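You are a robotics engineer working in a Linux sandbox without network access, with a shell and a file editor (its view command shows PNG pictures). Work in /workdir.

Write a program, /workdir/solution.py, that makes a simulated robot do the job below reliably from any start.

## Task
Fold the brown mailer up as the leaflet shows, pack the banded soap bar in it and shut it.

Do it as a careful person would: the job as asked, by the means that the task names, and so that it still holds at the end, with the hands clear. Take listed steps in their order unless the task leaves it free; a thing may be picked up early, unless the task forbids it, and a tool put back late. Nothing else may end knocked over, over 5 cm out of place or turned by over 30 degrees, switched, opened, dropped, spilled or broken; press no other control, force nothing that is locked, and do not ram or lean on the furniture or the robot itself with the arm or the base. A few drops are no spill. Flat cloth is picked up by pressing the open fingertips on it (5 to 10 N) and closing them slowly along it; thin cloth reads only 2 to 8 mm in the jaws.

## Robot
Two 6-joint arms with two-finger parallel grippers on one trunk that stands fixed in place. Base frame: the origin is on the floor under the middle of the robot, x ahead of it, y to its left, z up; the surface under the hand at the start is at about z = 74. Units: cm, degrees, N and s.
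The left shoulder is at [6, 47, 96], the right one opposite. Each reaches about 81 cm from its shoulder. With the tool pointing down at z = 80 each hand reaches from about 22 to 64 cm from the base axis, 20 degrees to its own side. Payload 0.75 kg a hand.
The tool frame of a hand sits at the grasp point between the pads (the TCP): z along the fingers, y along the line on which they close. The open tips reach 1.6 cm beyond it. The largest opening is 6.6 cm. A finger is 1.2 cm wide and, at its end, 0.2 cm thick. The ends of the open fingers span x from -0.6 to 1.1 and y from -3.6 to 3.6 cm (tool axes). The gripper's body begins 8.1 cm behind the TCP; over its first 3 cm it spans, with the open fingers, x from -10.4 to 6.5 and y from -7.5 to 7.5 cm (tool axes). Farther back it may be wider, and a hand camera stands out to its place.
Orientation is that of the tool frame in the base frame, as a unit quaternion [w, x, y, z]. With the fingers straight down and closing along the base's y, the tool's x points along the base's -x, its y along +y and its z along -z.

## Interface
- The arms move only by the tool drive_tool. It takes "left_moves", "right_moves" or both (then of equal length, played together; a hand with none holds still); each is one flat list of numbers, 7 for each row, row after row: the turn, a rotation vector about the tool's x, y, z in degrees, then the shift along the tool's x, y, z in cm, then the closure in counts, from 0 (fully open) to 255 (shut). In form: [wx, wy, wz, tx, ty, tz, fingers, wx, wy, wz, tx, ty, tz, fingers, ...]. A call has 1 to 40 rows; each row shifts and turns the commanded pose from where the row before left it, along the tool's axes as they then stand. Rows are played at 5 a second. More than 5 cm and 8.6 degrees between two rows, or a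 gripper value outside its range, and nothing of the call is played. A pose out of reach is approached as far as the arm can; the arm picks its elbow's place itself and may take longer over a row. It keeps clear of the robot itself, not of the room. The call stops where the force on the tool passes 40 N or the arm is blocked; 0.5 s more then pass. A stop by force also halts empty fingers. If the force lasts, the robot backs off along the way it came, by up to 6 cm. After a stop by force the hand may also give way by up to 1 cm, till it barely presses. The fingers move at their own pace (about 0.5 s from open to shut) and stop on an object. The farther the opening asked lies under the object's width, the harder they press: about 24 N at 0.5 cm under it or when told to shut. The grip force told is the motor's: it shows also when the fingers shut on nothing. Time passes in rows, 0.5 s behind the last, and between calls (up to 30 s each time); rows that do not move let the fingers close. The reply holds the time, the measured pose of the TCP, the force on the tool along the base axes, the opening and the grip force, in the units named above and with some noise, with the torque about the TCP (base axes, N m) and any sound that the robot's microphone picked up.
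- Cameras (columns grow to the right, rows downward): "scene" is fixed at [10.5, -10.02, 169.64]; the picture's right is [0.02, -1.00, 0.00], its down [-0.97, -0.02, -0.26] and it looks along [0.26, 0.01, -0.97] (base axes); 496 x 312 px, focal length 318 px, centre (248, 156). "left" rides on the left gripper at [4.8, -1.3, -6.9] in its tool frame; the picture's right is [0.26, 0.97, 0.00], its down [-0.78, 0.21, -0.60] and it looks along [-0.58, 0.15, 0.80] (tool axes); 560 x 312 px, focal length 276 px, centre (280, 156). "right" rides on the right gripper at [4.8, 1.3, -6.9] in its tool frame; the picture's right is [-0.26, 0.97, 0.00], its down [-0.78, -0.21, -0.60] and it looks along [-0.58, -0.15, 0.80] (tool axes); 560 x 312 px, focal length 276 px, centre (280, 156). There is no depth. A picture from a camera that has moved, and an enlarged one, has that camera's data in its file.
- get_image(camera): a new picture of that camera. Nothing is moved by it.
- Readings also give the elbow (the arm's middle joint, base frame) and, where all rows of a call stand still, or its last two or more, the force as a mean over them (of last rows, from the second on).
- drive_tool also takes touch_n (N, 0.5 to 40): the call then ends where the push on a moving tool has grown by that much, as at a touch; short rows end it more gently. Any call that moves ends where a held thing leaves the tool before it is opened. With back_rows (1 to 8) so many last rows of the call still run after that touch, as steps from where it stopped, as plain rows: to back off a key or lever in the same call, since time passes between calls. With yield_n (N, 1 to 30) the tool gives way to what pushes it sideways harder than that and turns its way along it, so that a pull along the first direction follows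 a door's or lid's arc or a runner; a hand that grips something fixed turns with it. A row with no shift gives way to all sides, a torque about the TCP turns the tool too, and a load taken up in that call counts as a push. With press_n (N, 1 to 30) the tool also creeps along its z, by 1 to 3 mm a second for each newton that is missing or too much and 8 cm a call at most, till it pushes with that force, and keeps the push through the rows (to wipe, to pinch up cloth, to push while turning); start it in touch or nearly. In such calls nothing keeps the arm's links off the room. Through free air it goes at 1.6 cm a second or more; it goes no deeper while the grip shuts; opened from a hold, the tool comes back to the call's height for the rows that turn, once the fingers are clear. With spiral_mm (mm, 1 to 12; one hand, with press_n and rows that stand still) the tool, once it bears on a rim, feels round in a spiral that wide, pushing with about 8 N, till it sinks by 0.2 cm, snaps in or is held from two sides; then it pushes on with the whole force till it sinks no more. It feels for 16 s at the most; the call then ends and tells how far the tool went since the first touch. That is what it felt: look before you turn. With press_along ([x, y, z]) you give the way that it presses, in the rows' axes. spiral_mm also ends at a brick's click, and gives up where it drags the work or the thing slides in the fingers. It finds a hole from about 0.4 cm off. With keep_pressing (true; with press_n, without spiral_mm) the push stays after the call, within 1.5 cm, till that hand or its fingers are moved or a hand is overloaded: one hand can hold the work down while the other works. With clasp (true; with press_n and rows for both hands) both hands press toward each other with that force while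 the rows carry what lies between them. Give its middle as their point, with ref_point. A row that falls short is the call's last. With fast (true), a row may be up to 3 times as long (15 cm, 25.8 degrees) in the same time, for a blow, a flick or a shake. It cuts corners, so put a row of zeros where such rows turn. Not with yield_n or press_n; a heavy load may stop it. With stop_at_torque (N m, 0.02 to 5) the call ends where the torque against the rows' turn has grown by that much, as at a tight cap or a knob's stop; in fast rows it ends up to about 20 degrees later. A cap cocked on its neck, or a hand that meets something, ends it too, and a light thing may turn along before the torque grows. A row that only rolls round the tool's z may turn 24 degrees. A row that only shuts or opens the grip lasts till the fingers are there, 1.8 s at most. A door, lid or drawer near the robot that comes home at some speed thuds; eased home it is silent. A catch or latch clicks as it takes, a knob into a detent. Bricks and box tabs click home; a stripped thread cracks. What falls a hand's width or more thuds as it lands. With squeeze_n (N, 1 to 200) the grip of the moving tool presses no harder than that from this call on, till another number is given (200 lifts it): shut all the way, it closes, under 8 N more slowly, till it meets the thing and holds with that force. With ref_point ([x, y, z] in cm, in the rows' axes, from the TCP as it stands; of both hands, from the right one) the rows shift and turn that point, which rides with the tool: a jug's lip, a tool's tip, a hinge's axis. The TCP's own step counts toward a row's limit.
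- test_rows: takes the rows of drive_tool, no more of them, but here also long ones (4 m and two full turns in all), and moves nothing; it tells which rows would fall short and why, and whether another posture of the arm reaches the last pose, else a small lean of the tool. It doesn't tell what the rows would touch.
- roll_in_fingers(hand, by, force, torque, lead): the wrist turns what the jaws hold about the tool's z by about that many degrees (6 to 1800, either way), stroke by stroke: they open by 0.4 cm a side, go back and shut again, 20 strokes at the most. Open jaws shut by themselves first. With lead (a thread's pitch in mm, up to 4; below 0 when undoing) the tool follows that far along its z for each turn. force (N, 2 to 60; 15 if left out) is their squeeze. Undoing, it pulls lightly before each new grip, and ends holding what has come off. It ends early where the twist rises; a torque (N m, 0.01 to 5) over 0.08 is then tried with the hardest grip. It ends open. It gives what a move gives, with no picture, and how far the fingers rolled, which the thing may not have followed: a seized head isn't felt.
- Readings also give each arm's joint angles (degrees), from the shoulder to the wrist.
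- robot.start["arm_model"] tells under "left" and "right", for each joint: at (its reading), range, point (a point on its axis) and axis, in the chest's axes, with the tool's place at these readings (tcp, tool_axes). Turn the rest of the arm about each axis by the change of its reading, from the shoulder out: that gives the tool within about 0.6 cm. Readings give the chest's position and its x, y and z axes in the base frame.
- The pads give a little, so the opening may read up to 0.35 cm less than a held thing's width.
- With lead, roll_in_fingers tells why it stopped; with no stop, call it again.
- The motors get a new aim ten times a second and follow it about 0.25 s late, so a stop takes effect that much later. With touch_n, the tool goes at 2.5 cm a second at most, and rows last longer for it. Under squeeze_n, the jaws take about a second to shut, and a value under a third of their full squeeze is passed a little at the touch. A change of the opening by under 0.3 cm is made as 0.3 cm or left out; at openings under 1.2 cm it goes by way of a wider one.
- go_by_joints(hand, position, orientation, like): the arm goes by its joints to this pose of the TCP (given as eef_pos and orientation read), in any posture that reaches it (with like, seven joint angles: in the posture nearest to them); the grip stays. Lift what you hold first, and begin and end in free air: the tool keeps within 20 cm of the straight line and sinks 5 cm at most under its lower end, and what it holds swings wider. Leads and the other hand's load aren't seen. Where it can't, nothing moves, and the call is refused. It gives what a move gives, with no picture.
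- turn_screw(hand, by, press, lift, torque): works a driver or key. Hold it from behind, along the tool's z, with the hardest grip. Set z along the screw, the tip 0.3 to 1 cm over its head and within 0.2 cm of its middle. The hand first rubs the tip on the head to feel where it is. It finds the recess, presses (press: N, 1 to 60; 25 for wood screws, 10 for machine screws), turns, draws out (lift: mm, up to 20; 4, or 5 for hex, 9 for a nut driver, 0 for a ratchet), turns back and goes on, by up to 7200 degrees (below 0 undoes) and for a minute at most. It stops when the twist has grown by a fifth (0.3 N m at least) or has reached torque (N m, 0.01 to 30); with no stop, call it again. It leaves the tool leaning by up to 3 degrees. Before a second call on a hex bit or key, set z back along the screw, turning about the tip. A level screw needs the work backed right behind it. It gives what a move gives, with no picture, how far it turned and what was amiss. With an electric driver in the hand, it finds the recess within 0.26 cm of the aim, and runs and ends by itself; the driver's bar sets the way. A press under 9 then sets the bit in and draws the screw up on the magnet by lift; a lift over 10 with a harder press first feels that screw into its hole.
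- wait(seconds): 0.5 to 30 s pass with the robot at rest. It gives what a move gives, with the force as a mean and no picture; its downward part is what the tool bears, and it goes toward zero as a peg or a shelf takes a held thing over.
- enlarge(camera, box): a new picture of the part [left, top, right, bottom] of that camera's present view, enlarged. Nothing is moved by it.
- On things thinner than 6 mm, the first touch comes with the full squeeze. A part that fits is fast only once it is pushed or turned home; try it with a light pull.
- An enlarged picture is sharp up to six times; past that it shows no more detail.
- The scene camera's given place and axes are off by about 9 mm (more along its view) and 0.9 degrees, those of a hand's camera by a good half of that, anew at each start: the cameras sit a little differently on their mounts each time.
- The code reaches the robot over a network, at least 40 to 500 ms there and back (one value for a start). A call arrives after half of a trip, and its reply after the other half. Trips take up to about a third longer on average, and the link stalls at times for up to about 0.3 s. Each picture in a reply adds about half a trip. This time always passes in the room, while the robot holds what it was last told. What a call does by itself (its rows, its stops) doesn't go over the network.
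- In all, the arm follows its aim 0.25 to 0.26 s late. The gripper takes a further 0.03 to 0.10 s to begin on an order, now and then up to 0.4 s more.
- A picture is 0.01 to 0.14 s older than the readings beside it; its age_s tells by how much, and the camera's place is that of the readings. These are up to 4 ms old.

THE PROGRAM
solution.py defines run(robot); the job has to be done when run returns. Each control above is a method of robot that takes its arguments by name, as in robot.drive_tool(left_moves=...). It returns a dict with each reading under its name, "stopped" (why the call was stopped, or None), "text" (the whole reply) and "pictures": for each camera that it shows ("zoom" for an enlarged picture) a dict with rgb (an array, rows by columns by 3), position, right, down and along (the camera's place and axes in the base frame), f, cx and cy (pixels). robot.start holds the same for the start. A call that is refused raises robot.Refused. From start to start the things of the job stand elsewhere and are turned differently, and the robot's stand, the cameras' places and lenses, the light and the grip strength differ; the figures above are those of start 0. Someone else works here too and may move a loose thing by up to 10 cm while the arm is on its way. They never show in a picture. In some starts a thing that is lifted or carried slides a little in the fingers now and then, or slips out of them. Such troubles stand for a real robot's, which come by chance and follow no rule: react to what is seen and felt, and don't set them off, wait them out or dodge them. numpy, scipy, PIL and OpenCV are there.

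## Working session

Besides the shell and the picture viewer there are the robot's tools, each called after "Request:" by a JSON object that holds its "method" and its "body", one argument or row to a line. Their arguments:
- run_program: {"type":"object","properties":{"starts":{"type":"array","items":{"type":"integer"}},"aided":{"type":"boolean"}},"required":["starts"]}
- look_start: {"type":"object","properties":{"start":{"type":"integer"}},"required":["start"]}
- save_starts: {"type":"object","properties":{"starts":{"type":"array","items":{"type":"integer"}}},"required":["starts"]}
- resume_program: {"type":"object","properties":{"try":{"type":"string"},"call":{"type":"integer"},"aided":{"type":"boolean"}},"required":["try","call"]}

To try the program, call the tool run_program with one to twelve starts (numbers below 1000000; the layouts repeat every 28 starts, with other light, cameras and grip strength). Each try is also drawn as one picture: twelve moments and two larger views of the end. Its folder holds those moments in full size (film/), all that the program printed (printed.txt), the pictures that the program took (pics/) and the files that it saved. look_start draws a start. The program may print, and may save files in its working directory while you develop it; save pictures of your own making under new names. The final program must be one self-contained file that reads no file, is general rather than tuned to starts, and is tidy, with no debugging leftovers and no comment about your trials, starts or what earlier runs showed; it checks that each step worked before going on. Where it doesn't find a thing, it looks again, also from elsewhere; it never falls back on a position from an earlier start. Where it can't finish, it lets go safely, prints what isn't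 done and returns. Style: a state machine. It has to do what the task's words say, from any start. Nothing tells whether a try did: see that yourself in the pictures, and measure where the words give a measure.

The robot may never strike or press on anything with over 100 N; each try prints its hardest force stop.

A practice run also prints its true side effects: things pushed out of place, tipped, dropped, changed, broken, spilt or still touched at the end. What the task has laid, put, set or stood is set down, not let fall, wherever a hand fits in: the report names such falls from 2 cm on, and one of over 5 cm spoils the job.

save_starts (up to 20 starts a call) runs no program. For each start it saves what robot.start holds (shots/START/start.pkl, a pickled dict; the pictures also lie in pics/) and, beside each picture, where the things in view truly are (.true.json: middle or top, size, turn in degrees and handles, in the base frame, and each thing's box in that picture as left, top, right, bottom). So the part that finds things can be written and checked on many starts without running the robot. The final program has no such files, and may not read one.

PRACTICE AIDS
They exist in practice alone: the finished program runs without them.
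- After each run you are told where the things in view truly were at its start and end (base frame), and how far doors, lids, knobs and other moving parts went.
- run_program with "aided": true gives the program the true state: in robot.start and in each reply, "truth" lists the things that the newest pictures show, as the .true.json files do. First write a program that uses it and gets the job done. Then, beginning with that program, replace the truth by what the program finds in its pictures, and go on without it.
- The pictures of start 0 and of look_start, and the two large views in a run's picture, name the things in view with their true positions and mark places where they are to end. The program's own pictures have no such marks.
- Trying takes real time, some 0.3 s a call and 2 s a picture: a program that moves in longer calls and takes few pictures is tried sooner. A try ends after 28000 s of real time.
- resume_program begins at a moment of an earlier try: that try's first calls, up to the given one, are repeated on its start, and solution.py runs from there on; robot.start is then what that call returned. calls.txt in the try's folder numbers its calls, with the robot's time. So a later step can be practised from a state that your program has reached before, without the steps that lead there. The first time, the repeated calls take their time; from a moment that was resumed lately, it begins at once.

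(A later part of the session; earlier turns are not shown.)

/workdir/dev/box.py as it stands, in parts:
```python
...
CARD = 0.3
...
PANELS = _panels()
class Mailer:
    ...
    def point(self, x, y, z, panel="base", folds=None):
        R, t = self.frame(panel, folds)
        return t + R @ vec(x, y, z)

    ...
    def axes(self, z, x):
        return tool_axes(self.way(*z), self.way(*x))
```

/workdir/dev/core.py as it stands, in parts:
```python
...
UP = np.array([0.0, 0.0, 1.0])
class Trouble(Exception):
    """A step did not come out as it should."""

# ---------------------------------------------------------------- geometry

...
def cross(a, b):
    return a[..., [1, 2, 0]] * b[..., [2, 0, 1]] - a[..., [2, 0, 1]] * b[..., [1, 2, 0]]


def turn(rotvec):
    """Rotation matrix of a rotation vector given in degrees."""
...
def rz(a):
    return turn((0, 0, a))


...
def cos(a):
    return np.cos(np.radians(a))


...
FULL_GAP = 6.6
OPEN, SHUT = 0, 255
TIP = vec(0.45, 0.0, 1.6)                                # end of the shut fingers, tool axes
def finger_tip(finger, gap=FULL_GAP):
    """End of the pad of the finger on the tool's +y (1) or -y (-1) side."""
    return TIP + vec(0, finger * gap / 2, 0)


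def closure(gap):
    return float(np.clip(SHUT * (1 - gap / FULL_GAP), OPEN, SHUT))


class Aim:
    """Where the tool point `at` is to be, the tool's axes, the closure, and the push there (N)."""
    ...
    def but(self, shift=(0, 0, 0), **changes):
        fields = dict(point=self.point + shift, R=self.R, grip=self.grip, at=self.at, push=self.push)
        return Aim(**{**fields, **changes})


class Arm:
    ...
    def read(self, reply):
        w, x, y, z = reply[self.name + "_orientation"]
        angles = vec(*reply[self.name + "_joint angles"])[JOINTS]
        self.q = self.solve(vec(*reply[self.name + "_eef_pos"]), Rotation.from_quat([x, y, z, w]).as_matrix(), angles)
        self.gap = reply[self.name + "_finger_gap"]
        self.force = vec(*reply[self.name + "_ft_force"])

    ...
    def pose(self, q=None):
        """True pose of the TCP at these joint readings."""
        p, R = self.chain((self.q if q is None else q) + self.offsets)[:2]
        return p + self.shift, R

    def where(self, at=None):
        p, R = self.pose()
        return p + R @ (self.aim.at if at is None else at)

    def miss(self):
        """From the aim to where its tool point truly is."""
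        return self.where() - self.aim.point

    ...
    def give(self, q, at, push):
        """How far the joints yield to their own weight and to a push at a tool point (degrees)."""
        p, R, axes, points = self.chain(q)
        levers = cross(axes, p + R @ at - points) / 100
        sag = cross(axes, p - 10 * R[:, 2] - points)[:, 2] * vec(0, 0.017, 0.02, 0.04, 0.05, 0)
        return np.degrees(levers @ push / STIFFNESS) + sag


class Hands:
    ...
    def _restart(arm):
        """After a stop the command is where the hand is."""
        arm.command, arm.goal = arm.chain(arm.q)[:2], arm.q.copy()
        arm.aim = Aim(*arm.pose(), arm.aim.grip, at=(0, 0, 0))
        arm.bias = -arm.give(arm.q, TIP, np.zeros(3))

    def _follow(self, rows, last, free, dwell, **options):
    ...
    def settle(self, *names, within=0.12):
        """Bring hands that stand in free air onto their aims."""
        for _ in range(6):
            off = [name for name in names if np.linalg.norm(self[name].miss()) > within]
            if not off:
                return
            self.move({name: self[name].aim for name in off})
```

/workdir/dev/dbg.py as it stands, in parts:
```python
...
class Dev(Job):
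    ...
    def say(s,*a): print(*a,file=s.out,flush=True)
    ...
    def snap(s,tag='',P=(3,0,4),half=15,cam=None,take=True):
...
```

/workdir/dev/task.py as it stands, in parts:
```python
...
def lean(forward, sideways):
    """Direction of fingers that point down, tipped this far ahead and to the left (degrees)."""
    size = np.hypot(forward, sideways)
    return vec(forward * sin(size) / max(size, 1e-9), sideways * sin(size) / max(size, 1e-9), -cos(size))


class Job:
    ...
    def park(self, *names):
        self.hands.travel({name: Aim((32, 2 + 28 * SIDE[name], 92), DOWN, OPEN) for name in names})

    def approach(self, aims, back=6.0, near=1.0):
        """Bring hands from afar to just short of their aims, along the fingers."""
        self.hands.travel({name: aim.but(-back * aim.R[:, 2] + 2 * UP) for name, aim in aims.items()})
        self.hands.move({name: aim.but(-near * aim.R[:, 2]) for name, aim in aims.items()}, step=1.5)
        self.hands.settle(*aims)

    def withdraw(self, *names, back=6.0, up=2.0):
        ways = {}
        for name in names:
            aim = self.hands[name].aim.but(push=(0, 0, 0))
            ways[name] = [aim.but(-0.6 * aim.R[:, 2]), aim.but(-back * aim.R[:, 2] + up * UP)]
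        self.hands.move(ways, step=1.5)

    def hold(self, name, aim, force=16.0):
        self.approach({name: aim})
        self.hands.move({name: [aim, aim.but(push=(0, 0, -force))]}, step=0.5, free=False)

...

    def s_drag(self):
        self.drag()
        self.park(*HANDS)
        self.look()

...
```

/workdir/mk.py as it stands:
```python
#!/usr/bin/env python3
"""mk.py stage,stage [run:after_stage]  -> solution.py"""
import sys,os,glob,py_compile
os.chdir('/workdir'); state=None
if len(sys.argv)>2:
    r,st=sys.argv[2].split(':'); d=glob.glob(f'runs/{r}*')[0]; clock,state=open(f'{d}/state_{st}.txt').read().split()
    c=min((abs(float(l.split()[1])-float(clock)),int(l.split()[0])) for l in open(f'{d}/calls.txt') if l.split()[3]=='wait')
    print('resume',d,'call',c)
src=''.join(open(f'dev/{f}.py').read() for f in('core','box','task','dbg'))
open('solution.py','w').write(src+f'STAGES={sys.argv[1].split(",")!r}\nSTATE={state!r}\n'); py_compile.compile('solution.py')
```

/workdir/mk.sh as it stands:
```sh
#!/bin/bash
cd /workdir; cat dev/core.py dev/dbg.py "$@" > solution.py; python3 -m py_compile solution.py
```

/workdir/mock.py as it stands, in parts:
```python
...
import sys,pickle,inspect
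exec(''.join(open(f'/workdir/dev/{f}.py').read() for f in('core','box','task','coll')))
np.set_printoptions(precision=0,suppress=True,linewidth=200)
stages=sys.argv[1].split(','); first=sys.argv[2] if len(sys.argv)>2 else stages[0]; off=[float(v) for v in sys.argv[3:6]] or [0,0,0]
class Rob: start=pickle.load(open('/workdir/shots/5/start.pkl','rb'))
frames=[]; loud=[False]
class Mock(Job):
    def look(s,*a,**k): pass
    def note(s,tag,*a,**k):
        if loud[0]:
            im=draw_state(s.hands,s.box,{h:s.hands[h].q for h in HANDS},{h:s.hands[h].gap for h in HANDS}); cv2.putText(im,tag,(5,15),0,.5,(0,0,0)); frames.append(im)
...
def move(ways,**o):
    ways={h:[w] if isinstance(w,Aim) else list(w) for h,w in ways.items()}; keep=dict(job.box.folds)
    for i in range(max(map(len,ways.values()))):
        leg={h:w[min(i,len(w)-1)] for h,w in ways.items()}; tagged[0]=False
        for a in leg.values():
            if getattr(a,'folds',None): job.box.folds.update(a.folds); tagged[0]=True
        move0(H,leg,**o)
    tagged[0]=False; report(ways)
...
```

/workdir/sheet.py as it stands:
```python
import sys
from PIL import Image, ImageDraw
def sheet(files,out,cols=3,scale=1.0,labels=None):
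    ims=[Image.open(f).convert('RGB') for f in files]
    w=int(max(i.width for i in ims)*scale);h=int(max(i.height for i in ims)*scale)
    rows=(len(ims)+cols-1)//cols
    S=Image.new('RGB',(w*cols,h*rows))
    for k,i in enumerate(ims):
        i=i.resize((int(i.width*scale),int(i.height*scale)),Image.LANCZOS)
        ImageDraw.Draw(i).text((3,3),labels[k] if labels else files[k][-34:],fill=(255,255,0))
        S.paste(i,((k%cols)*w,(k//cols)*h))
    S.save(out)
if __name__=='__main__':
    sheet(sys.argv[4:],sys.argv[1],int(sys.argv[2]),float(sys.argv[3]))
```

Request:
{"method": "run_program", "body": {
  "starts": [5],
  "aided": true
}}

```text
start 5: the program crashed; ended at 43 s after 24 calls; force stops 0; side effects: none; picture: runs/019_start5/film.png
truly, at the start (base frame, cm): brown mailer middle [32.4, -4.2, 74.1], turned -85.0 degrees; banded soap bar middle [46.8, -27.5, 75.5], turned 14.0 degrees; brown mailer inside top [32.8, -4.1, 74.3], turned -85.0 degrees; brown mailer left outer wall middle [31.4, 7.4, 74.1], turned to -0.0 degrees (shut 90.0, open 0.0); brown mailer left wall top middle [31.1, 10.5, 74.1], turned to -0.0 degrees (shut 90.0, open 0.0); brown mailer left back ear middle [39.2, 7.2, 74.1], turned to 0.0 degrees (shut 90.0, open 0.0); brown mailer left inner wall middle [30.8, 13.5, 74.1], turned to -0.0 degrees (shut 90.0, open 0.0); brown mailer left front ear middle [23.7, 5.9, 74.1], turned to -0.0 degrees (shut 90.0, open 0.0); guest soap middle [44.8, -37.0, 76.7], turned -93.0 degrees; brown mailer back wall middle [40.3, -3.5, 74.1], turned to -0.0 degrees (shut 90.0, open 0.0); guest soap middle [38.8, -37.0, 76.7], turned -88.0 degrees; brown mailer left lid wing middle [47.2, 6.8, 74.1], turned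 to 0.0 degrees (shut 90.0, open 0.0); brown mailer front wall middle [24.5, -4.8, 74.1], turned to 0.0 degrees (shut 90.0, open 0.0); guest soap middle [32.8, -37.0, 76.7], turned -92.0 degrees; brown mailer lid middle [48.0, -2.8, 74.1], turned to -0.0 degrees (shut 90.0, open 0.0); brown mailer right inner wall middle [33.9, -21.8, 74.1], turned to -0.0 degrees (shut 90.0, open 0.0)
truly, at the end (base frame, cm): brown mailer middle [34.1, -0.7, 74.2], turned -87.0 degrees; banded soap bar middle [46.8, -27.5, 75.5], turned 14.0 degrees; brown mailer inside top [34.5, -0.6, 74.3], turned -87.0 degrees; brown mailer left inner wall middle [33.1, 16.8, 75.1], turned to 20.3 degrees (shut 90.0, open 0.0); brown mailer left wall top middle [33.3, 14.0, 74.2], turned to 0.8 degrees (shut 90.0, open 0.0); brown mailer left outer wall middle [33.5, 10.9, 74.2], turned to -0.0 degrees (shut 90.0, open 0.0); brown mailer left front ear middle [25.8, 9.6, 74.2], turned to 0.0 degrees (shut 90.0, open 0.0); brown mailer left back ear middle [41.3, 10.5, 74.2], turned to 0.0 degrees (shut 90.0, open 0.0); brown mailer front wall middle [26.3, -1.1, 74.2], turned to 0.0 degrees (shut 90.0, open 0.0); brown mailer back wall middle [42.0, -0.2, 74.2], turned to -0.0 degrees (shut 90.0, open 0.0); brown mailer left lid wing middle [49.3, 9.9, 74.2], turned to 0.0 degrees (shut 90.0, open 0.0); guest soap middle [32.8, -37.0, 76.7], turned -92.0 degrees; guest soap middle [26.8, -37.0, 76.7], turned -87.0 degrees; brown mailer right inner wall middle [35.1, -18.3, 74.2], turned to -0.0 degrees (shut 90.0, open 0.0); guest soap middle [38.8, -37.0, 76.7], turned -88.0 degrees; brown mailer right wall top middle [35.0, -15.3, 74.2], turned to -0.0 degrees (shut 90.0, open 0.0)
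truly, parts that move: brown mailer left outer wall turns from 90 (shut) to 0 (open) degrees: -0 at the start, -0.1 to -0 on the way, -0 at the end; brown mailer left wall top turns from 90 (shut) to 0 (open) degrees: -0 at the start, -0 to 3.2 on the way, 0.8 at the end; brown mailer left back ear turns from 90 (shut) to 0 (open) degrees: 0 at the start, 0 to 0 on the way, 0 at the end; brown mailer left inner wall turns from 90 (shut) to 0 (open) degrees: -0 at the start, -0 to 46.6 on the way, 20.3 at the end; brown mailer left front ear turns from 90 (shut) to 0 (open) degrees: -0 at the start, -0 to -0 on the way, 0 at the end; brown mailer back wall turns from 90 (shut) to 0 (open) degrees: -0 at the start, -0 to -0 on the way, -0 at the end; brown mailer left lid wing turns from 90 (shut) to 0 (open) degrees: 0 at the start, 0 to 0 on the way, 0 at the end; brown mailer front wall turns from 90 (shut) to 0 (open) degrees: 0 at the start, 0 to 0 on the way, 0 at the end
Traceback (most recent call last):
  File "solution.py", line 553, in run
    getattr(job,'s_'+name)(); job.save(name)
    ~~~~~~~~~~~~~~~~~~~~~~^^
  File "solution.py", line 482, in s_inner
    self.pinch_up(side, f"{side} inner", (-2.6, 15.01 * s), 5.37, (-1, 0, 0), 48)
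    ~~~~~~~~~~~~~^^^^^^^^^^^^^^^^^^^^^^^^^^^^^^^^^^^^^^^^^^^^^^^^^^^^^^^^^^^^^^^^
  File "solution.py", line 470, in pinch_up
    hands.move({name: aim(angle, length, None, 0)}, free=False, dwell=0)
    ~~~~~~~~~~^^^^^^^^^^^^^^^^^^^^^^^^^^^^^^^^^^^^^^^^^^^^^^^^^^^^^^^^^^
  File "solution.py", line 301, in move
    self._follow(*self._trace(ways, step), free, dwell, **options)
    ~~~~~~~~~~~~^^^^^^^^^^^^^^^^^^^^^^^^^^^^^^^^^^^^^^^^^^^^^^^^^^
  File "solution.py", line 289, in _follow
    self._play(commands, **options)
    ~~~~~~~~~~^^^^^^^^^^^^^^^^^^^^^
  File "solution.py", line 268, in _play
    raise Trouble(f"a move was stopped: {self.reply['stopped']}")
<run_path>.Trouble: a move was stopped: stopped in row 2 (left hand): the held thing left the tool; the commanded pose is now the measured one
```

```bash
cd /workdir; d=$(ls -d runs/* | tail -1); echo $d; cat $d/out.txt
```

```text
runs/019_start5
[1] look M [32.4 -4.2] 5.0 (0, 74.1) 
[2] look M [34.  -0.2] 3.0 (0, 74.2) 
   pinched l miss [ 0.05  0.13 -0.01] F [ 0. -0.  9.] gap 5.49
[3] pinched M [34.  -0.2] 3.0 (0, 74.2) 
   tipped l miss [0.05 0.04 0.05] F [-3. 11. 15.] gap 5.26
[4] tipped M [34.  -0.2] 3.0 (0, 74.2) Li=47 Lt=3
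```

```bash
cd /workdir; python3 - <<'EOF'
s=open('dev/core.py').read()
s=s.replace('''                raise Trouble(f"a move was stopped''','''                if "left the tool" in self.reply["stopped"]:
                    raise Slipped("what was held has left the fingers")
                raise Trouble(f"a move was stopped''')
s=s.replace('''# ---------------------------------------------------------------- geometry''','''class Slipped(Trouble):
    """What a hand held has left its fingers."""


# ---------------------------------------------------------------- geometry''')
s=s.replace('''        arm.aim = Aim(*arm.pose(), arm.aim.grip, at=(0, 0, 0))
        arm.bias = -arm.give(arm.q, TIP, np.zeros(3))
''','''        arm.aim = Aim(*arm.pose(), closure(arm.gap), at=(0, 0, 0))
''')
open('dev/core.py','w').write(s)
s=open('dev/task.py').read()
a=s.index('        hands.move({name: aim(angle, length, None, 0)}, free=False, dwell=0)'); b=s.index('    def s_drag')
s=s[:a]+'''        hands.move({name: aim(angle, wide, closure(wide), 3)}, free=False, dwell=2, squeeze_n=200)
        box.folds[panel] = 0.45 * angle
        self.withdraw(name, back=4.0, up=4.0)

    def fold_in_fingers(self, name, panel, spot, length, camera, inside, stages, press=13.0):
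        """Anchor one fingertip `inside` the crease and fold the raised flap with the other's pad."""
        box, hands = self.box, self.hands
        out = box.way(*PANELS[panel][2], 0)
        upright, axis = box.axes((0, 0, -1), camera), cross(out, UP)
        anchor = -np.sign(upright[:, 1] @ out)
        heel = box.point(*spot, CARD) - inside * out

        def aim(tip, fold, force, slack=0.0):
            gap = min(length * cos(fold - tip) + inside * cos(tip) + slack, FULL_GAP)
            result = Aim(heel, turn(axis * tip) @ upright, closure(gap), finger_tip(anchor, gap), (0, 0, -force))
            result.folds = {panel: fold}
            return result
        tip, fold = 0, box.folds[panel]
        self.approach({name: aim(tip, fold, 0, 1.0)})
        hands.move({name: [aim(tip, fold, 0, 1.0), aim(tip, fold, 8, 1.0)]}, step=0.5, free=False)
        for new in stages:
            way = [aim(*step, press, -0.15) for step in np.linspace((tip, fold), new, 9)]
            hands.move({name: way}, step=0.5, free=False, dwell=2, squeeze_n=10)
            tip, fold = new
            self.note(f"fold{fold}", name)
        hands.move({name: [aim(tip, fold, 8, slack) for slack in np.linspace(0.5, 5, 6)]}, free=False, squeeze_n=200)
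        box.folds[panel] = 0.45 * fold
        self.withdraw(name, back=6.0, up=3.0)

'''+s[b:]
s+='''
    def s_frontfold(self):
        for inside, stages in ((1.0, [(38, 70)]), (2.0, [(15, 70), (15, 103)]), (2.5, [(15, 90), (35, 123)]), (2.5, [(25, 110), (50, 138)])):
            self.fold_in_fingers("left", "front", (-5.15, 4.0), 5.45, (0, 1, 0), inside, stages)
            self.look()
            self.robot.wait(seconds=10)
            self.look()
'''
open('dev/task.py','w').write(s)
EOF
./mock.py drag,frontup,frontfold frontfold; ./mk.py backup,frontup,frontfold 019:drag
```

```text
frontfold
resume runs/019_start5 call (0.0, 16)Traceback (most recent call last):
  File "/workdir/./mock.py", line 51, in <module>
    try: getattr(job,'s_'+name)()
         ~~~~~~~~~~~~~~~~~~~~~~^^
  File "<string>", line 529, in s_frontfold
AttributeError: 'Rob' object has no attribute 'wait'
```

```bash
cd /workdir; sed -i "s/^class Rob: start=/class Rob:\n    wait=lambda s,**k:None\n    start=/" mock.py; ./mock.py drag,frontup,frontfold frontfold
```

```text
frontfold
TROUBLE the left hand does not reach [32.  5. 76.] ['s_frontfold:127', 'fold_in_fingers:97']
rows 299
```

Request:
{"method": "resume_program", "body": {
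  "try": "runs/019_start5",
  "call": 16,
  "aided": true
}}

```text
start 5: the program crashed; ended at 95 s after 34 calls; force stops 1, the hardest at 57 N; side effects: order box front is still touched; order box left inner is still touched; picture: runs/020_start5/film.png
truly, at the start (base frame, cm): brown mailer middle [32.4, -4.2, 74.1], turned -85.0 degrees; banded soap bar middle [46.8, -27.5, 75.5], turned 14.0 degrees; brown mailer inside top [32.8, -4.1, 74.3], turned -85.0 degrees; brown mailer left outer wall middle [31.4, 7.4, 74.1], turned to -0.0 degrees (shut 90.0, open 0.0); brown mailer left wall top middle [31.1, 10.5, 74.1], turned to -0.0 degrees (shut 90.0, open 0.0); brown mailer left back ear middle [39.2, 7.2, 74.1], turned to 0.0 degrees (shut 90.0, open 0.0); brown mailer left inner wall middle [30.8, 13.5, 74.1], turned to -0.0 degrees (shut 90.0, open 0.0); brown mailer left front ear middle [23.7, 5.9, 74.1], turned to -0.0 degrees (shut 90.0, open 0.0); guest soap middle [44.8, -37.0, 76.7], turned -93.0 degrees; brown mailer back wall middle [40.3, -3.5, 74.1], turned to -0.0 degrees (shut 90.0, open 0.0); guest soap middle [38.8, -37.0, 76.7], turned -88.0 degrees; brown mailer left lid wing middle [47.2, 6.8, 74.1], turned to 0.0 degrees (shut 90.0, open 0.0); brown mailer front wall middle [24.5, -4.8, 74.1], turned to 0.0 degrees (shut 90.0, open 0.0); guest soap middle [32.8, -37.0, 76.7], turned -92.0 degrees; brown mailer lid middle [48.0, -2.8, 74.1], turned to -0.0 degrees (shut 90.0, open 0.0); brown mailer right inner wall middle [33.9, -21.8, 74.1], turned to -0.0 degrees (shut 90.0, open 0.0)
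truly, at the end (base frame, cm): brown mailer middle [36.1, 36.7, 75.2], turned 3.0 degrees; banded soap bar middle [46.8, -27.5, 75.5], turned 14.0 degrees; brown mailer front wall middle [36.6, 28.8, 75.2], turned to 0.3 degrees (shut 90.0, open 0.0); brown mailer left front ear middle [25.9, 28.3, 75.2], turned to 0.4 degrees (shut 90.0, open 0.0); brown mailer left outer wall middle [24.8, 36.0, 76.4], turned to 26.1 degrees (shut 90.0, open 0.0); brown mailer left wall top middle [22.1, 35.8, 77.8], turned to 7.3 degrees (shut 90.0, open 0.0); brown mailer right front ear middle [47.3, 29.6, 75.2], turned to 1.3 degrees (shut 90.0, open 0.0); brown mailer left inner wall middle [19.8, 35.7, 79.7], turned to 6.6 degrees (shut 90.0, open 0.0); brown mailer back wall middle [35.6, 44.6, 75.2], turned to -0.4 degrees (shut 90.0, open 0.0); brown mailer right outer wall middle [47.7, 37.4, 75.2], turned to 0.5 degrees (shut 90.0, open 0.0); brown mailer left back ear middle [24.9, 43.8, 75.2], turned to 0.9 degrees (shut 90.0, open 0.0); brown mailer right wall top middle [50.8, 37.5, 75.2], turned to 1.2 degrees (shut 90.0, open 0.0); guest soap middle [32.8, -37.0, 76.7], turned -92.0 degrees; guest soap middle [26.8, -37.0, 76.7], turned -87.0 degrees; guest soap middle [38.8, -37.0, 76.7], turned -88.0 degrees; brown mailer right back ear middle [46.4, 45.0, 75.3], turned to 1.2 degrees (shut 90.0, open 0.0)
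truly, parts that move: brown mailer left outer wall turns from 90 (shut) to 0 (open) degrees: -0 at the start, -0.3 to 29 on the way, 26.1 at the end; brown mailer left wall top turns from 90 (shut) to 0 (open) degrees: -0 at the start, -0 to 8.4 on the way, 7.3 at the end; brown mailer left back ear turns from 90 (shut) to 0 (open) degrees: 0 at the start, 0 to 3.9 on the way, 0.9 at the end; brown mailer left inner wall turns from 90 (shut) to 0 (open) degrees: -0 at the start, -0.1 to 7.3 on the way, 6.6 at the end; brown mailer left front ear turns from 90 (shut) to 0 (open) degrees: -0 at the start, -0 to 0.4 on the way, 0.4 at the end; brown mailer back wall turns from 90 (shut) to 0 (open) degrees: -0 at the start, -1 to 0.2 on the way, -0.4 at the end; brown mailer left lid wing turns from 90 (shut) to 0 (open) degrees: 0 at the start, 0 to 0 on the way, -0 at the end; brown mailer front wall turns from 90 (shut) to 0 (open) degrees: 0 at the start, 0 to 1.5 on the way, 0.3 at the end
Traceback (most recent call last):
  File "solution.py", line 589, in run
    getattr(job,'s_'+name)(); job.save(name)
    ~~~~~~~~~~~~~~~~~~~~~~^^
  File "solution.py", line 527, in s_frontfold
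    self.fold_in_fingers("left", "front", (-5.15, 4.0), 5.45, (0, 1, 0), inside, stages)
    ~~~~~~~~~~~~~~~~~~~~^^^^^^^^^^^^^^^^^^^^^^^^^^^^^^^^^^^^^^^^^^^^^^^^^^^^^^^^^^^^^^^^
  File "solution.py", line 494, in fold_in_fingers
    hands.move({name: [aim(tip, fold, 0, 1.0), aim(tip, fold, 8, 1.0)]}, step=0.5, free=False)
    ~~~~~~~~~~^^^^^^^^^^^^^^^^^^^^^^^^^^^^^^^^^^^^^^^^^^^^^^^^^^^^^^^^^^^^^^^^^^^^^^^^^^^^^^^^
  File "solution.py", line 306, in move
    self._follow(*self._trace(ways, step), free, dwell, **options)
    ~~~~~~~~~~~~^^^^^^^^^^^^^^^^^^^^^^^^^^^^^^^^^^^^^^^^^^^^^^^^^^
  File "solution.py", line 294, in _follow
    self._play(commands, **options)
    ~~~~~~~~~~^^^^^^^^^^^^^^^^^^^^^
  File "solution.py", line 274, in _play
    raise Trouble(f"a move was stopped: {self.reply['stopped']}")
<run_path>.Trouble: a move was stopped: stopped in row 3 (left hand): the force on the tool passed its limit at 57 N (the readings are from after the stop); the commanded pose is now the measured one
```

```bash
cd /workdir; d=$(ls -d runs/* | tail -1); echo $d; cat $d/out.txt
```

```text
runs/020_start5
   pinched l miss [0.31 0.07 0.05] F [-2.  3.  4.] gap 4.76
[3] pinched M [33.9 -0.3] 4.0 (0, 74.1) 
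   tipped l miss [-0.02  0.27 -0.23] F [ 2. -2.  8.] gap 4.42
[4] tipped M [34.  -0.5] 6.0 (0, 74.2) Lbe=4
[5] look M [33.7 -0.5] 7.0 (0, 74.2) 
   pinched l miss [-0.14  0.02 -0.04] F [-3.  5. 12.] gap 5.74
[6] pinched M [33.7 -0.5] 7.0 (0, 74.2) 
   tipped l miss [ 0.31  0.04 -0.29] F [  5. -10.  14.] gap 4.48
[7] tipped M [33.7 -0.5] 7.0 (0, 74.2) 
[8] look M [36.  35.6] 92.0 (61, 95.7) 
```

```bash
cd /workdir; python3 sheet.py /tmp/s.png 3 0.95 runs/020_start5/v_00[3-8]*.png
```

```text
(no output)
```

View /tmp/s.png

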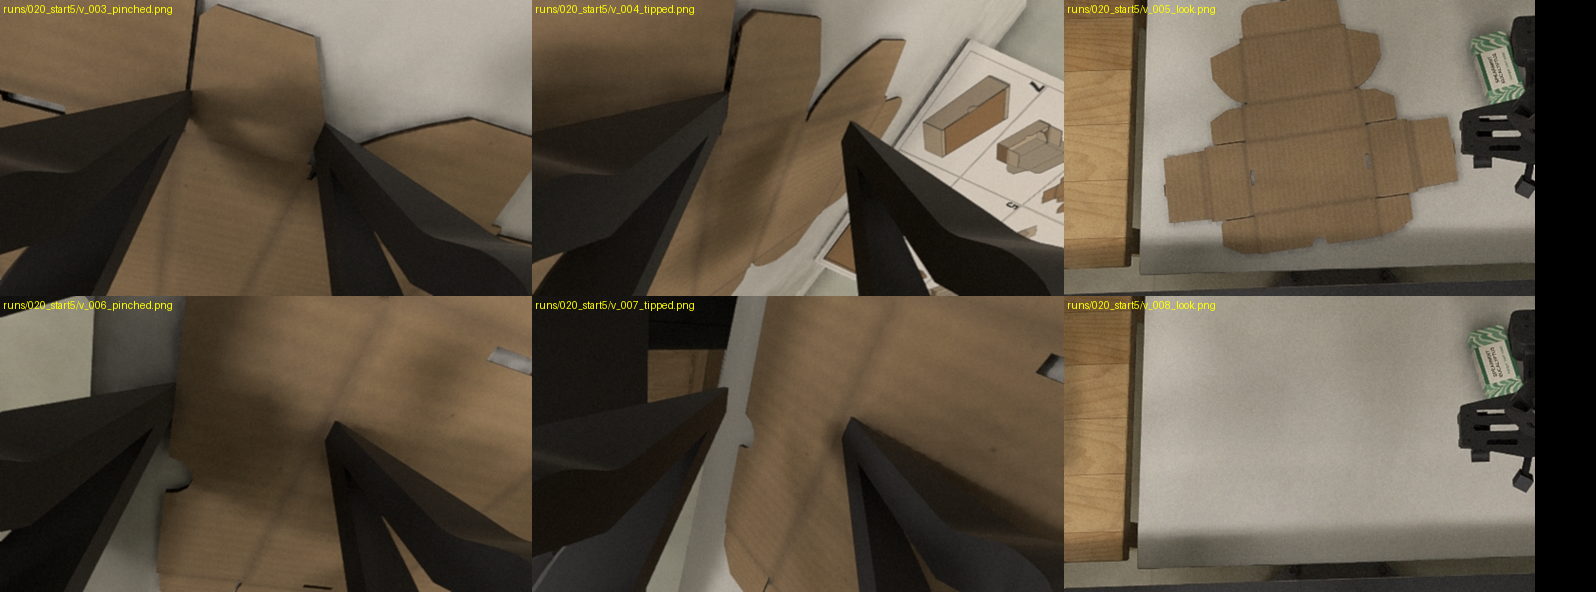

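```bash
cd /workdir; cat > dev/exp.py <<'EOF'
def s_pierce(s):
    H=s.hands; b=s.box
    for F in (8,14,20,28):
        for tag,z,x,grip,at in (('openY',lean(0,-30),(0,1,0),OPEN,(1.05,0,1.6)),('shutY',lean(0,-30),(0,1,0),SHUT,(1.05,0,1.6)),('shutV',lean(0,0),(-1,0,0),SHUT,TIP),('shutX',lean(0,-35),(-1,0,0),SHUT,(0.45,0.2,1.6))):
            a=Aim(b.point(0,5,CARD),b.axes(z,x),grip,at)
            s.approach({'left':a},back=2.0)
            H.move({'left':[a,a.but(push=(0,0,-F))]},step=0.5,free=False,dwell=5)
            m=H['left'].miss(); f=H['left'].force
            H.move({'left':[a,a.but(2.5*UP)]},step=0.5)
            s.say(F,tag,m,f); s.snap(tag)
            if s.tilt!=-1 and (s.tilt[0]>0 or s.tilt[1]>74.3):
                s.say('STUCK'); s.hold('right',Aim(b.point(0,-7,CARD),b.axes(lean(0,35),(-1,0,0)),SHUT),6)
                H.move({'left':a.but(5*UP)},step=0.5); s.withdraw('right'); s.park('right'); s.snap('freed')
Job.s_pierce=s_pierce
EOF
sed -i "s/for f in('core','box','task','dbg')/for f in('core','box','task','exp','dbg')/" mk.py; sed -i "s/for f in('core','box','task','coll')/for f in('core','box','task','exp','coll')/" mock.py; ./mk.py pierce 019:drag
```

```text
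resume runs/019_start5 call (0.0, 16)
```

Request:
{"method": "resume_program", "body": {
  "try": "runs/019_start5",
  "call": 16,
  "aided": true
}}

```text
start 5: the program ran to its end; ended at 250 s after 121 calls; force stops 0; side effects: none; picture: runs/021_start5/film.png
truly, at the start (base frame, cm): brown mailer middle [32.4, -4.2, 74.1], turned -85.0 degrees; banded soap bar middle [46.8, -27.5, 75.5], turned 14.0 degrees; brown mailer inside top [32.8, -4.1, 74.3], turned -85.0 degrees; brown mailer left outer wall middle [31.4, 7.4, 74.1], turned to -0.0 degrees (shut 90.0, open 0.0); brown mailer left wall top middle [31.1, 10.5, 74.1], turned to -0.0 degrees (shut 90.0, open 0.0); brown mailer left back ear middle [39.2, 7.2, 74.1], turned to 0.0 degrees (shut 90.0, open 0.0); brown mailer left inner wall middle [30.8, 13.5, 74.1], turned to -0.0 degrees (shut 90.0, open 0.0); brown mailer left front ear middle [23.7, 5.9, 74.1], turned to -0.0 degrees (shut 90.0, open 0.0); guest soap middle [44.8, -37.0, 76.7], turned -93.0 degrees; brown mailer back wall middle [40.3, -3.5, 74.1], turned to -0.0 degrees (shut 90.0, open 0.0); guest soap middle [38.8, -37.0, 76.7], turned -88.0 degrees; brown mailer left lid wing middle [47.2, 6.8, 74.1], turned to 0.0 degrees (shut 90.0, open 0.0); brown mailer front wall middle [24.5, -4.8, 74.1], turned to 0.0 degrees (shut 90.0, open 0.0); guest soap middle [32.8, -37.0, 76.7], turned -92.0 degrees; brown mailer lid middle [48.0, -2.8, 74.1], turned to -0.0 degrees (shut 90.0, open 0.0); brown mailer right inner wall middle [33.9, -21.8, 74.1], turned to -0.0 degrees (shut 90.0, open 0.0)
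truly, at the end (base frame, cm): brown mailer middle [34.7, -1.5, 74.1], turned -87.0 degrees; banded soap bar middle [46.8, -27.5, 75.5], turned 14.0 degrees; brown mailer inside top [35.1, -1.5, 74.3], turned -87.0 degrees; brown mailer left outer wall middle [34.1, 10.1, 74.2], turned to 0.0 degrees (shut 90.0, open 0.0); brown mailer left back ear middle [41.9, 9.7, 74.2], turned to 0.0 degrees (shut 90.0, open 0.0); brown mailer left wall top middle [34.0, 13.2, 74.2], turned to -0.0 degrees (shut 90.0, open 0.0); brown mailer back wall middle [42.6, -1.1, 74.2], turned to 0.0 degrees (shut 90.0, open 0.0); brown mailer left front ear middle [26.4, 8.8, 74.2], turned to 0.0 degrees (shut 90.0, open 0.0); brown mailer front wall middle [26.9, -1.9, 74.2], turned to 0.0 degrees (shut 90.0, open 0.0); brown mailer left inner wall middle [33.8, 16.2, 74.2], turned to -0.0 degrees (shut 90.0, open 0.0); brown mailer left lid wing middle [49.9, 9.0, 74.2], turned to 0.0 degrees (shut 90.0, open 0.0); brown mailer lid middle [50.4, -0.7, 74.2], turned to -0.0 degrees (shut 90.0, open 0.0); brown mailer right outer wall middle [35.3, -13.1, 74.2], turned to 0.0 degrees (shut 90.0, open 0.0); brown mailer right back ear middle [43.0, -11.8, 74.2], turned to 0.0 degrees (shut 90.0, open 0.0); brown mailer right front ear middle [27.6, -12.6, 74.2], turned to 0.0 degrees (shut 90.0, open 0.0); guest soap middle [32.8, -37.0, 76.7], turned -92.0 degrees
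truly, parts that move: brown mailer left outer wall turns from 90 (shut) to 0 (open) degrees: -0 at the start, -0 to -0 on the way, 0 at the end; brown mailer left wall top turns from 90 (shut) to 0 (open) degrees: -0 at the start, -0 to -0 on the way, -0 at the end; brown mailer left back ear turns from 90 (shut) to 0 (open) degrees: 0 at the start, 0 to 0 on the way, 0 at the end; brown mailer left inner wall turns from 90 (shut) to 0 (open) degrees: -0 at the start, -0 to -0 on the way, -0 at the end; brown mailer left front ear turns from 90 (shut) to 0 (open) degrees: -0 at the start, -0 to -0 on the way, 0 at the end; brown mailer back wall turns from 90 (shut) to 0 (open) degrees: -0 at the start, -0 to -0 on the way, 0 at the end; brown mailer left lid wing turns from 90 (shut) to 0 (open) degrees: 0 at the start, 0 to 0 on the way, 0 at the end; brown mailer front wall turns from 90 (shut) to 0 (open) degrees: 0 at the start, 0 to 0 on the way, 0 at the end
```

```bash
cd /workdir; d=$(ls -d runs/* | tail -1); echo $d; cat $d/out.txt
```

```text
runs/021_start5
8 openY [ 0.07  0.16 -0.06] [-1.   2.3  6.6]
[3] openY M [34.1 -0.3] 3.0 (0, 74.1) 
8 shutY [-0.01  0.14 -0.03] [-4.8  4.5  4.5]
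[4] shutY M [34.1 -0.4] 3.0 (0, 74.2) 
8 shutV [ 0.07 -0.06  0.  ] [1.1 0.1 3.5]
[5] shutV M [34.1 -0.4] 3.0 (0, 74.1) 
8 shutX [ 0.09  0.23 -0.03] [ 4.  -3.8  3.9]
[6] shutX M [34.2 -0.6] 3.0 (0, 74.1) 
14 openY [-0.08  0.28 -0.06] [-3.6  3.  10.5]
[7] openY M [34.3 -0.8] 3.0 (0, 74.2) 
14 shutY [-0.09  0.26 -0.05] [-1.1 -0.4  7.4]
[8] shutY M [34.4 -0.8] 3.0 (0, 74.2) 
14 shutV [ 0.02  0.1  -0.  ] [ 3.9 -6.1  7.3]
[9] shutV M [34.4 -0.8] 3.0 (0, 74.2) 
14 shutX [-0.01  0.1  -0.05] [ 1.9 -0.7  7.5]
[10] shutX M [34.4 -0.8] 3.0 (0, 74.2) 
20 openY [-0.15  0.22 -0.05] [ 2.1 -2.9 12. ]
[11] openY M [34.4 -0.9] 3.0 (0, 74.2) 
20 shutY [-0.14  0.18 -0.06] [ 3.9 -4.7 13. ]
[12] shutY M [34.5 -0.9] 3.0 (0, 74.1) 
20 shutV [-0.04  0.09  0.01] [-1.4  3.3 14.3]
[13] shutV M [34.5 -0.9] 3.0 (0, 74.1) 
20 shutX [-0.08  0.26 -0.04] [ 1.6 -2.4 11.1]
[14] shutX M [34.6 -1.1] 3.0 (0, 74.2) 
28 openY [ 0.03  0.43 -0.06] [ 5.1 -4.8 16.5]
[15] openY M [34.6 -1.2] 3.0 (0, 74.2) 
28 shutY [ 0.09  0.28 -0.06] [-0.9  2.4 22.6]
[16] shutY M [34.7 -1.4] 3.0 (0, 74.2) 
28 shutV [0.09 0.04 0.01] [-6.9 12.7 22.3]
[17] shutV M [34.7 -1.5] 3.0 (0, 74.2) 
28 shutX [ 0.04  0.15 -0.05] [ 6.3 -5.3 18.4]
[18] shutX M [34.7 -1.5] 3.0 (0, 74.1) 
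```

```bash
cd /workdir; cat > dev/exp.py <<'EOF'
def s_probe(s):
    H=s.hands; b=s.box
    s.hold('right',Aim(b.point(0,-7,CARD),b.axes(lean(0,35),(-1,0,0)),SHUT),20); s.snap('held')
    for tag,pts,R,at in (('front',[(x,5) for x in np.arange(-4.65,-5.7,-0.1)],b.axes(lean(-8,0),(0,1,0)),finger_tip(1,6.8)),('top',[(-2.5,y) for y in np.arange(14.0,15.5,0.1)],b.axes(lean(0,8),(-1,0,0)),finger_tip(-1,6.8))):
        res=[]
        for i,p in enumerate(pts):
            a=Aim(b.point(*p,CARD),R,OPEN,at)
            if i==0: s.approach({'left':a},back=2.0)
            H.move({'left':a.but(0.4*UP)}); H.settle('left',within=0.08)
            H.move({'left':[a,a.but(push=(0,0,-12))]},step=0.3,free=False,dwell=2)
            w=rz(-b.yaw)@(H['left'].where()-b.centre); res.append((w[0] if tag=='front' else w[1],w[2]))
            if i==5: s.snap(tag,cam='left',take=False)
            H.move({'left':[a,a.but(0.8*UP)]},step=0.5)
        s.say(tag,np.array(sorted(res)).T); s.snap(tag); s.withdraw('left')
Job.s_probe=s_probe
EOF
./mk.py probe 019:drag
```

```text
resume runs/019_start5 call (0.0, 16)
```

Request:
{"method": "resume_program", "body": {
  "try": "runs/019_start5",
  "call": 16,
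  "aided": true
}}

```text
start 5: the program ran to its end; ended at 269 s after 153 calls; force stops 0; side effects: order box is still touched; picture: runs/022_start5/film.png
truly, at the start (base frame, cm): brown mailer middle [32.4, -4.2, 74.1], turned -85.0 degrees; banded soap bar middle [46.8, -27.5, 75.5], turned 14.0 degrees; brown mailer inside top [32.8, -4.1, 74.3], turned -85.0 degrees; brown mailer left outer wall middle [31.4, 7.4, 74.1], turned to -0.0 degrees (shut 90.0, open 0.0); brown mailer left wall top middle [31.1, 10.5, 74.1], turned to -0.0 degrees (shut 90.0, open 0.0); brown mailer left back ear middle [39.2, 7.2, 74.1], turned to 0.0 degrees (shut 90.0, open 0.0); brown mailer left inner wall middle [30.8, 13.5, 74.1], turned to -0.0 degrees (shut 90.0, open 0.0); brown mailer left front ear middle [23.7, 5.9, 74.1], turned to -0.0 degrees (shut 90.0, open 0.0); guest soap middle [44.8, -37.0, 76.7], turned -93.0 degrees; brown mailer back wall middle [40.3, -3.5, 74.1], turned to -0.0 degrees (shut 90.0, open 0.0); guest soap middle [38.8, -37.0, 76.7], turned -88.0 degrees; brown mailer left lid wing middle [47.2, 6.8, 74.1], turned to 0.0 degrees (shut 90.0, open 0.0); brown mailer front wall middle [24.5, -4.8, 74.1], turned to 0.0 degrees (shut 90.0, open 0.0); guest soap middle [32.8, -37.0, 76.7], turned -92.0 degrees; brown mailer lid middle [48.0, -2.8, 74.1], turned to -0.0 degrees (shut 90.0, open 0.0); brown mailer right inner wall middle [33.9, -21.8, 74.1], turned to -0.0 degrees (shut 90.0, open 0.0)
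truly, at the end (base frame, cm): brown mailer middle [34.1, -0.3, 74.1], turned -87.0 degrees; banded soap bar middle [46.8, -27.5, 75.5], turned 14.0 degrees; brown mailer inside top [34.5, -0.2, 74.3], turned -87.0 degrees; brown mailer right outer wall middle [34.7, -11.9, 74.2], turned to 0.0 degrees (shut 90.0, open 0.0); brown mailer right wall top middle [34.9, -14.9, 74.2], turned to -0.0 degrees (shut 90.0, open 0.0); brown mailer right back ear middle [42.4, -10.6, 74.1], turned to 0.0 degrees (shut 90.0, open 0.0); brown mailer right front ear middle [26.9, -11.4, 74.2], turned to 0.0 degrees (shut 90.0, open 0.0); brown mailer right inner wall middle [35.1, -17.9, 74.2], turned to -0.0 degrees (shut 90.0, open 0.0); brown mailer left inner wall middle [33.1, 17.4, 74.2], turned to 0.2 degrees (shut 90.0, open 0.0); brown mailer back wall middle [42.0, 0.2, 74.1], turned to 0.0 degrees (shut 90.0, open 0.0); brown mailer left wall top middle [33.3, 14.4, 74.2], turned to -0.2 degrees (shut 90.0, open 0.0); brown mailer front wall middle [26.2, -0.7, 74.2], turned to 0.0 degrees (shut 90.0, open 0.0); brown mailer left outer wall middle [33.4, 11.3, 74.2], turned to 0.0 degrees (shut 90.0, open 0.0); brown mailer left front ear middle [25.7, 10.0, 74.2], turned to -0.0 degrees (shut 90.0, open 0.0); brown mailer right lid wing middle [50.3, -9.1, 74.2], turned to 0.0 degrees (shut 90.0, open 0.0); brown mailer left back ear middle [41.2, 10.9, 74.2], turned to -0.0 degrees (shut 90.0, open 0.0)
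truly, parts that move: brown mailer left outer wall turns from 90 (shut) to 0 (open) degrees: -0 at the start, -0 to -0 on the way, 0 at the end; brown mailer left wall top turns from 90 (shut) to 0 (open) degrees: -0 at the start, -0.2 to 0.3 on the way, -0.2 at the end; brown mailer left back ear turns from 90 (shut) to 0 (open) degrees: 0 at the start, 0 to 0 on the way, -0 at the end; brown mailer left inner wall turns from 90 (shut) to 0 (open) degrees: -0 at the start, -0 to 0.2 on the way, 0.2 at the end; brown mailer left front ear turns from 90 (shut) to 0 (open) degrees: -0 at the start, -0 to -0 on the way, -0 at the end; brown mailer back wall turns from 90 (shut) to 0 (open) degrees: -0 at the start, -0 to -0 on the way, 0 at the end; brown mailer left lid wing turns from 90 (shut) to 0 (open) degrees: 0 at the start, 0 to 0 on the way, 0 at the end; brown mailer front wall turns from 90 (shut) to 0 (open) degrees: 0 at the start, 0 to 0 on the way, 0 at the end
```

```bash
cd /workdir; d=$(ls -d runs/* | tail -1); echo $d; cat $d/out.txt
```

```text
runs/022_start5
[3] held M [34.1 -0.2] 3.0 (0, 74.1) 
[4] front M [34.1 -0.2] 3.0 (0, 74.1) 
front [[-5.68 -5.59 -5.53 -5.27 -5.18 -5.16 -4.98 -4.92 -4.88 -4.85 -4.67]
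 [ 0.26  0.27  0.25  0.26  0.24  0.25  0.27  0.27  0.27  0.27  0.28]]
[5] front M [34.1 -0.2] 3.0 (0, 74.1) 
[6] top M [34.1 -0.3] 3.0 (0, 74.1) 
top [[13.91 14.08 14.16 14.33 14.38 14.53 14.56 14.68 14.83 14.85 14.95 15.05 15.26 15.27 15.3 ]
 [ 0.3   0.31  0.31  0.3   0.32  0.29  0.32  0.32  0.31  0.32  0.3   0.28  0.3   0.31  0.32]]
[7] top M [34.1 -0.3] 3.0 (0, 74.1) 
```

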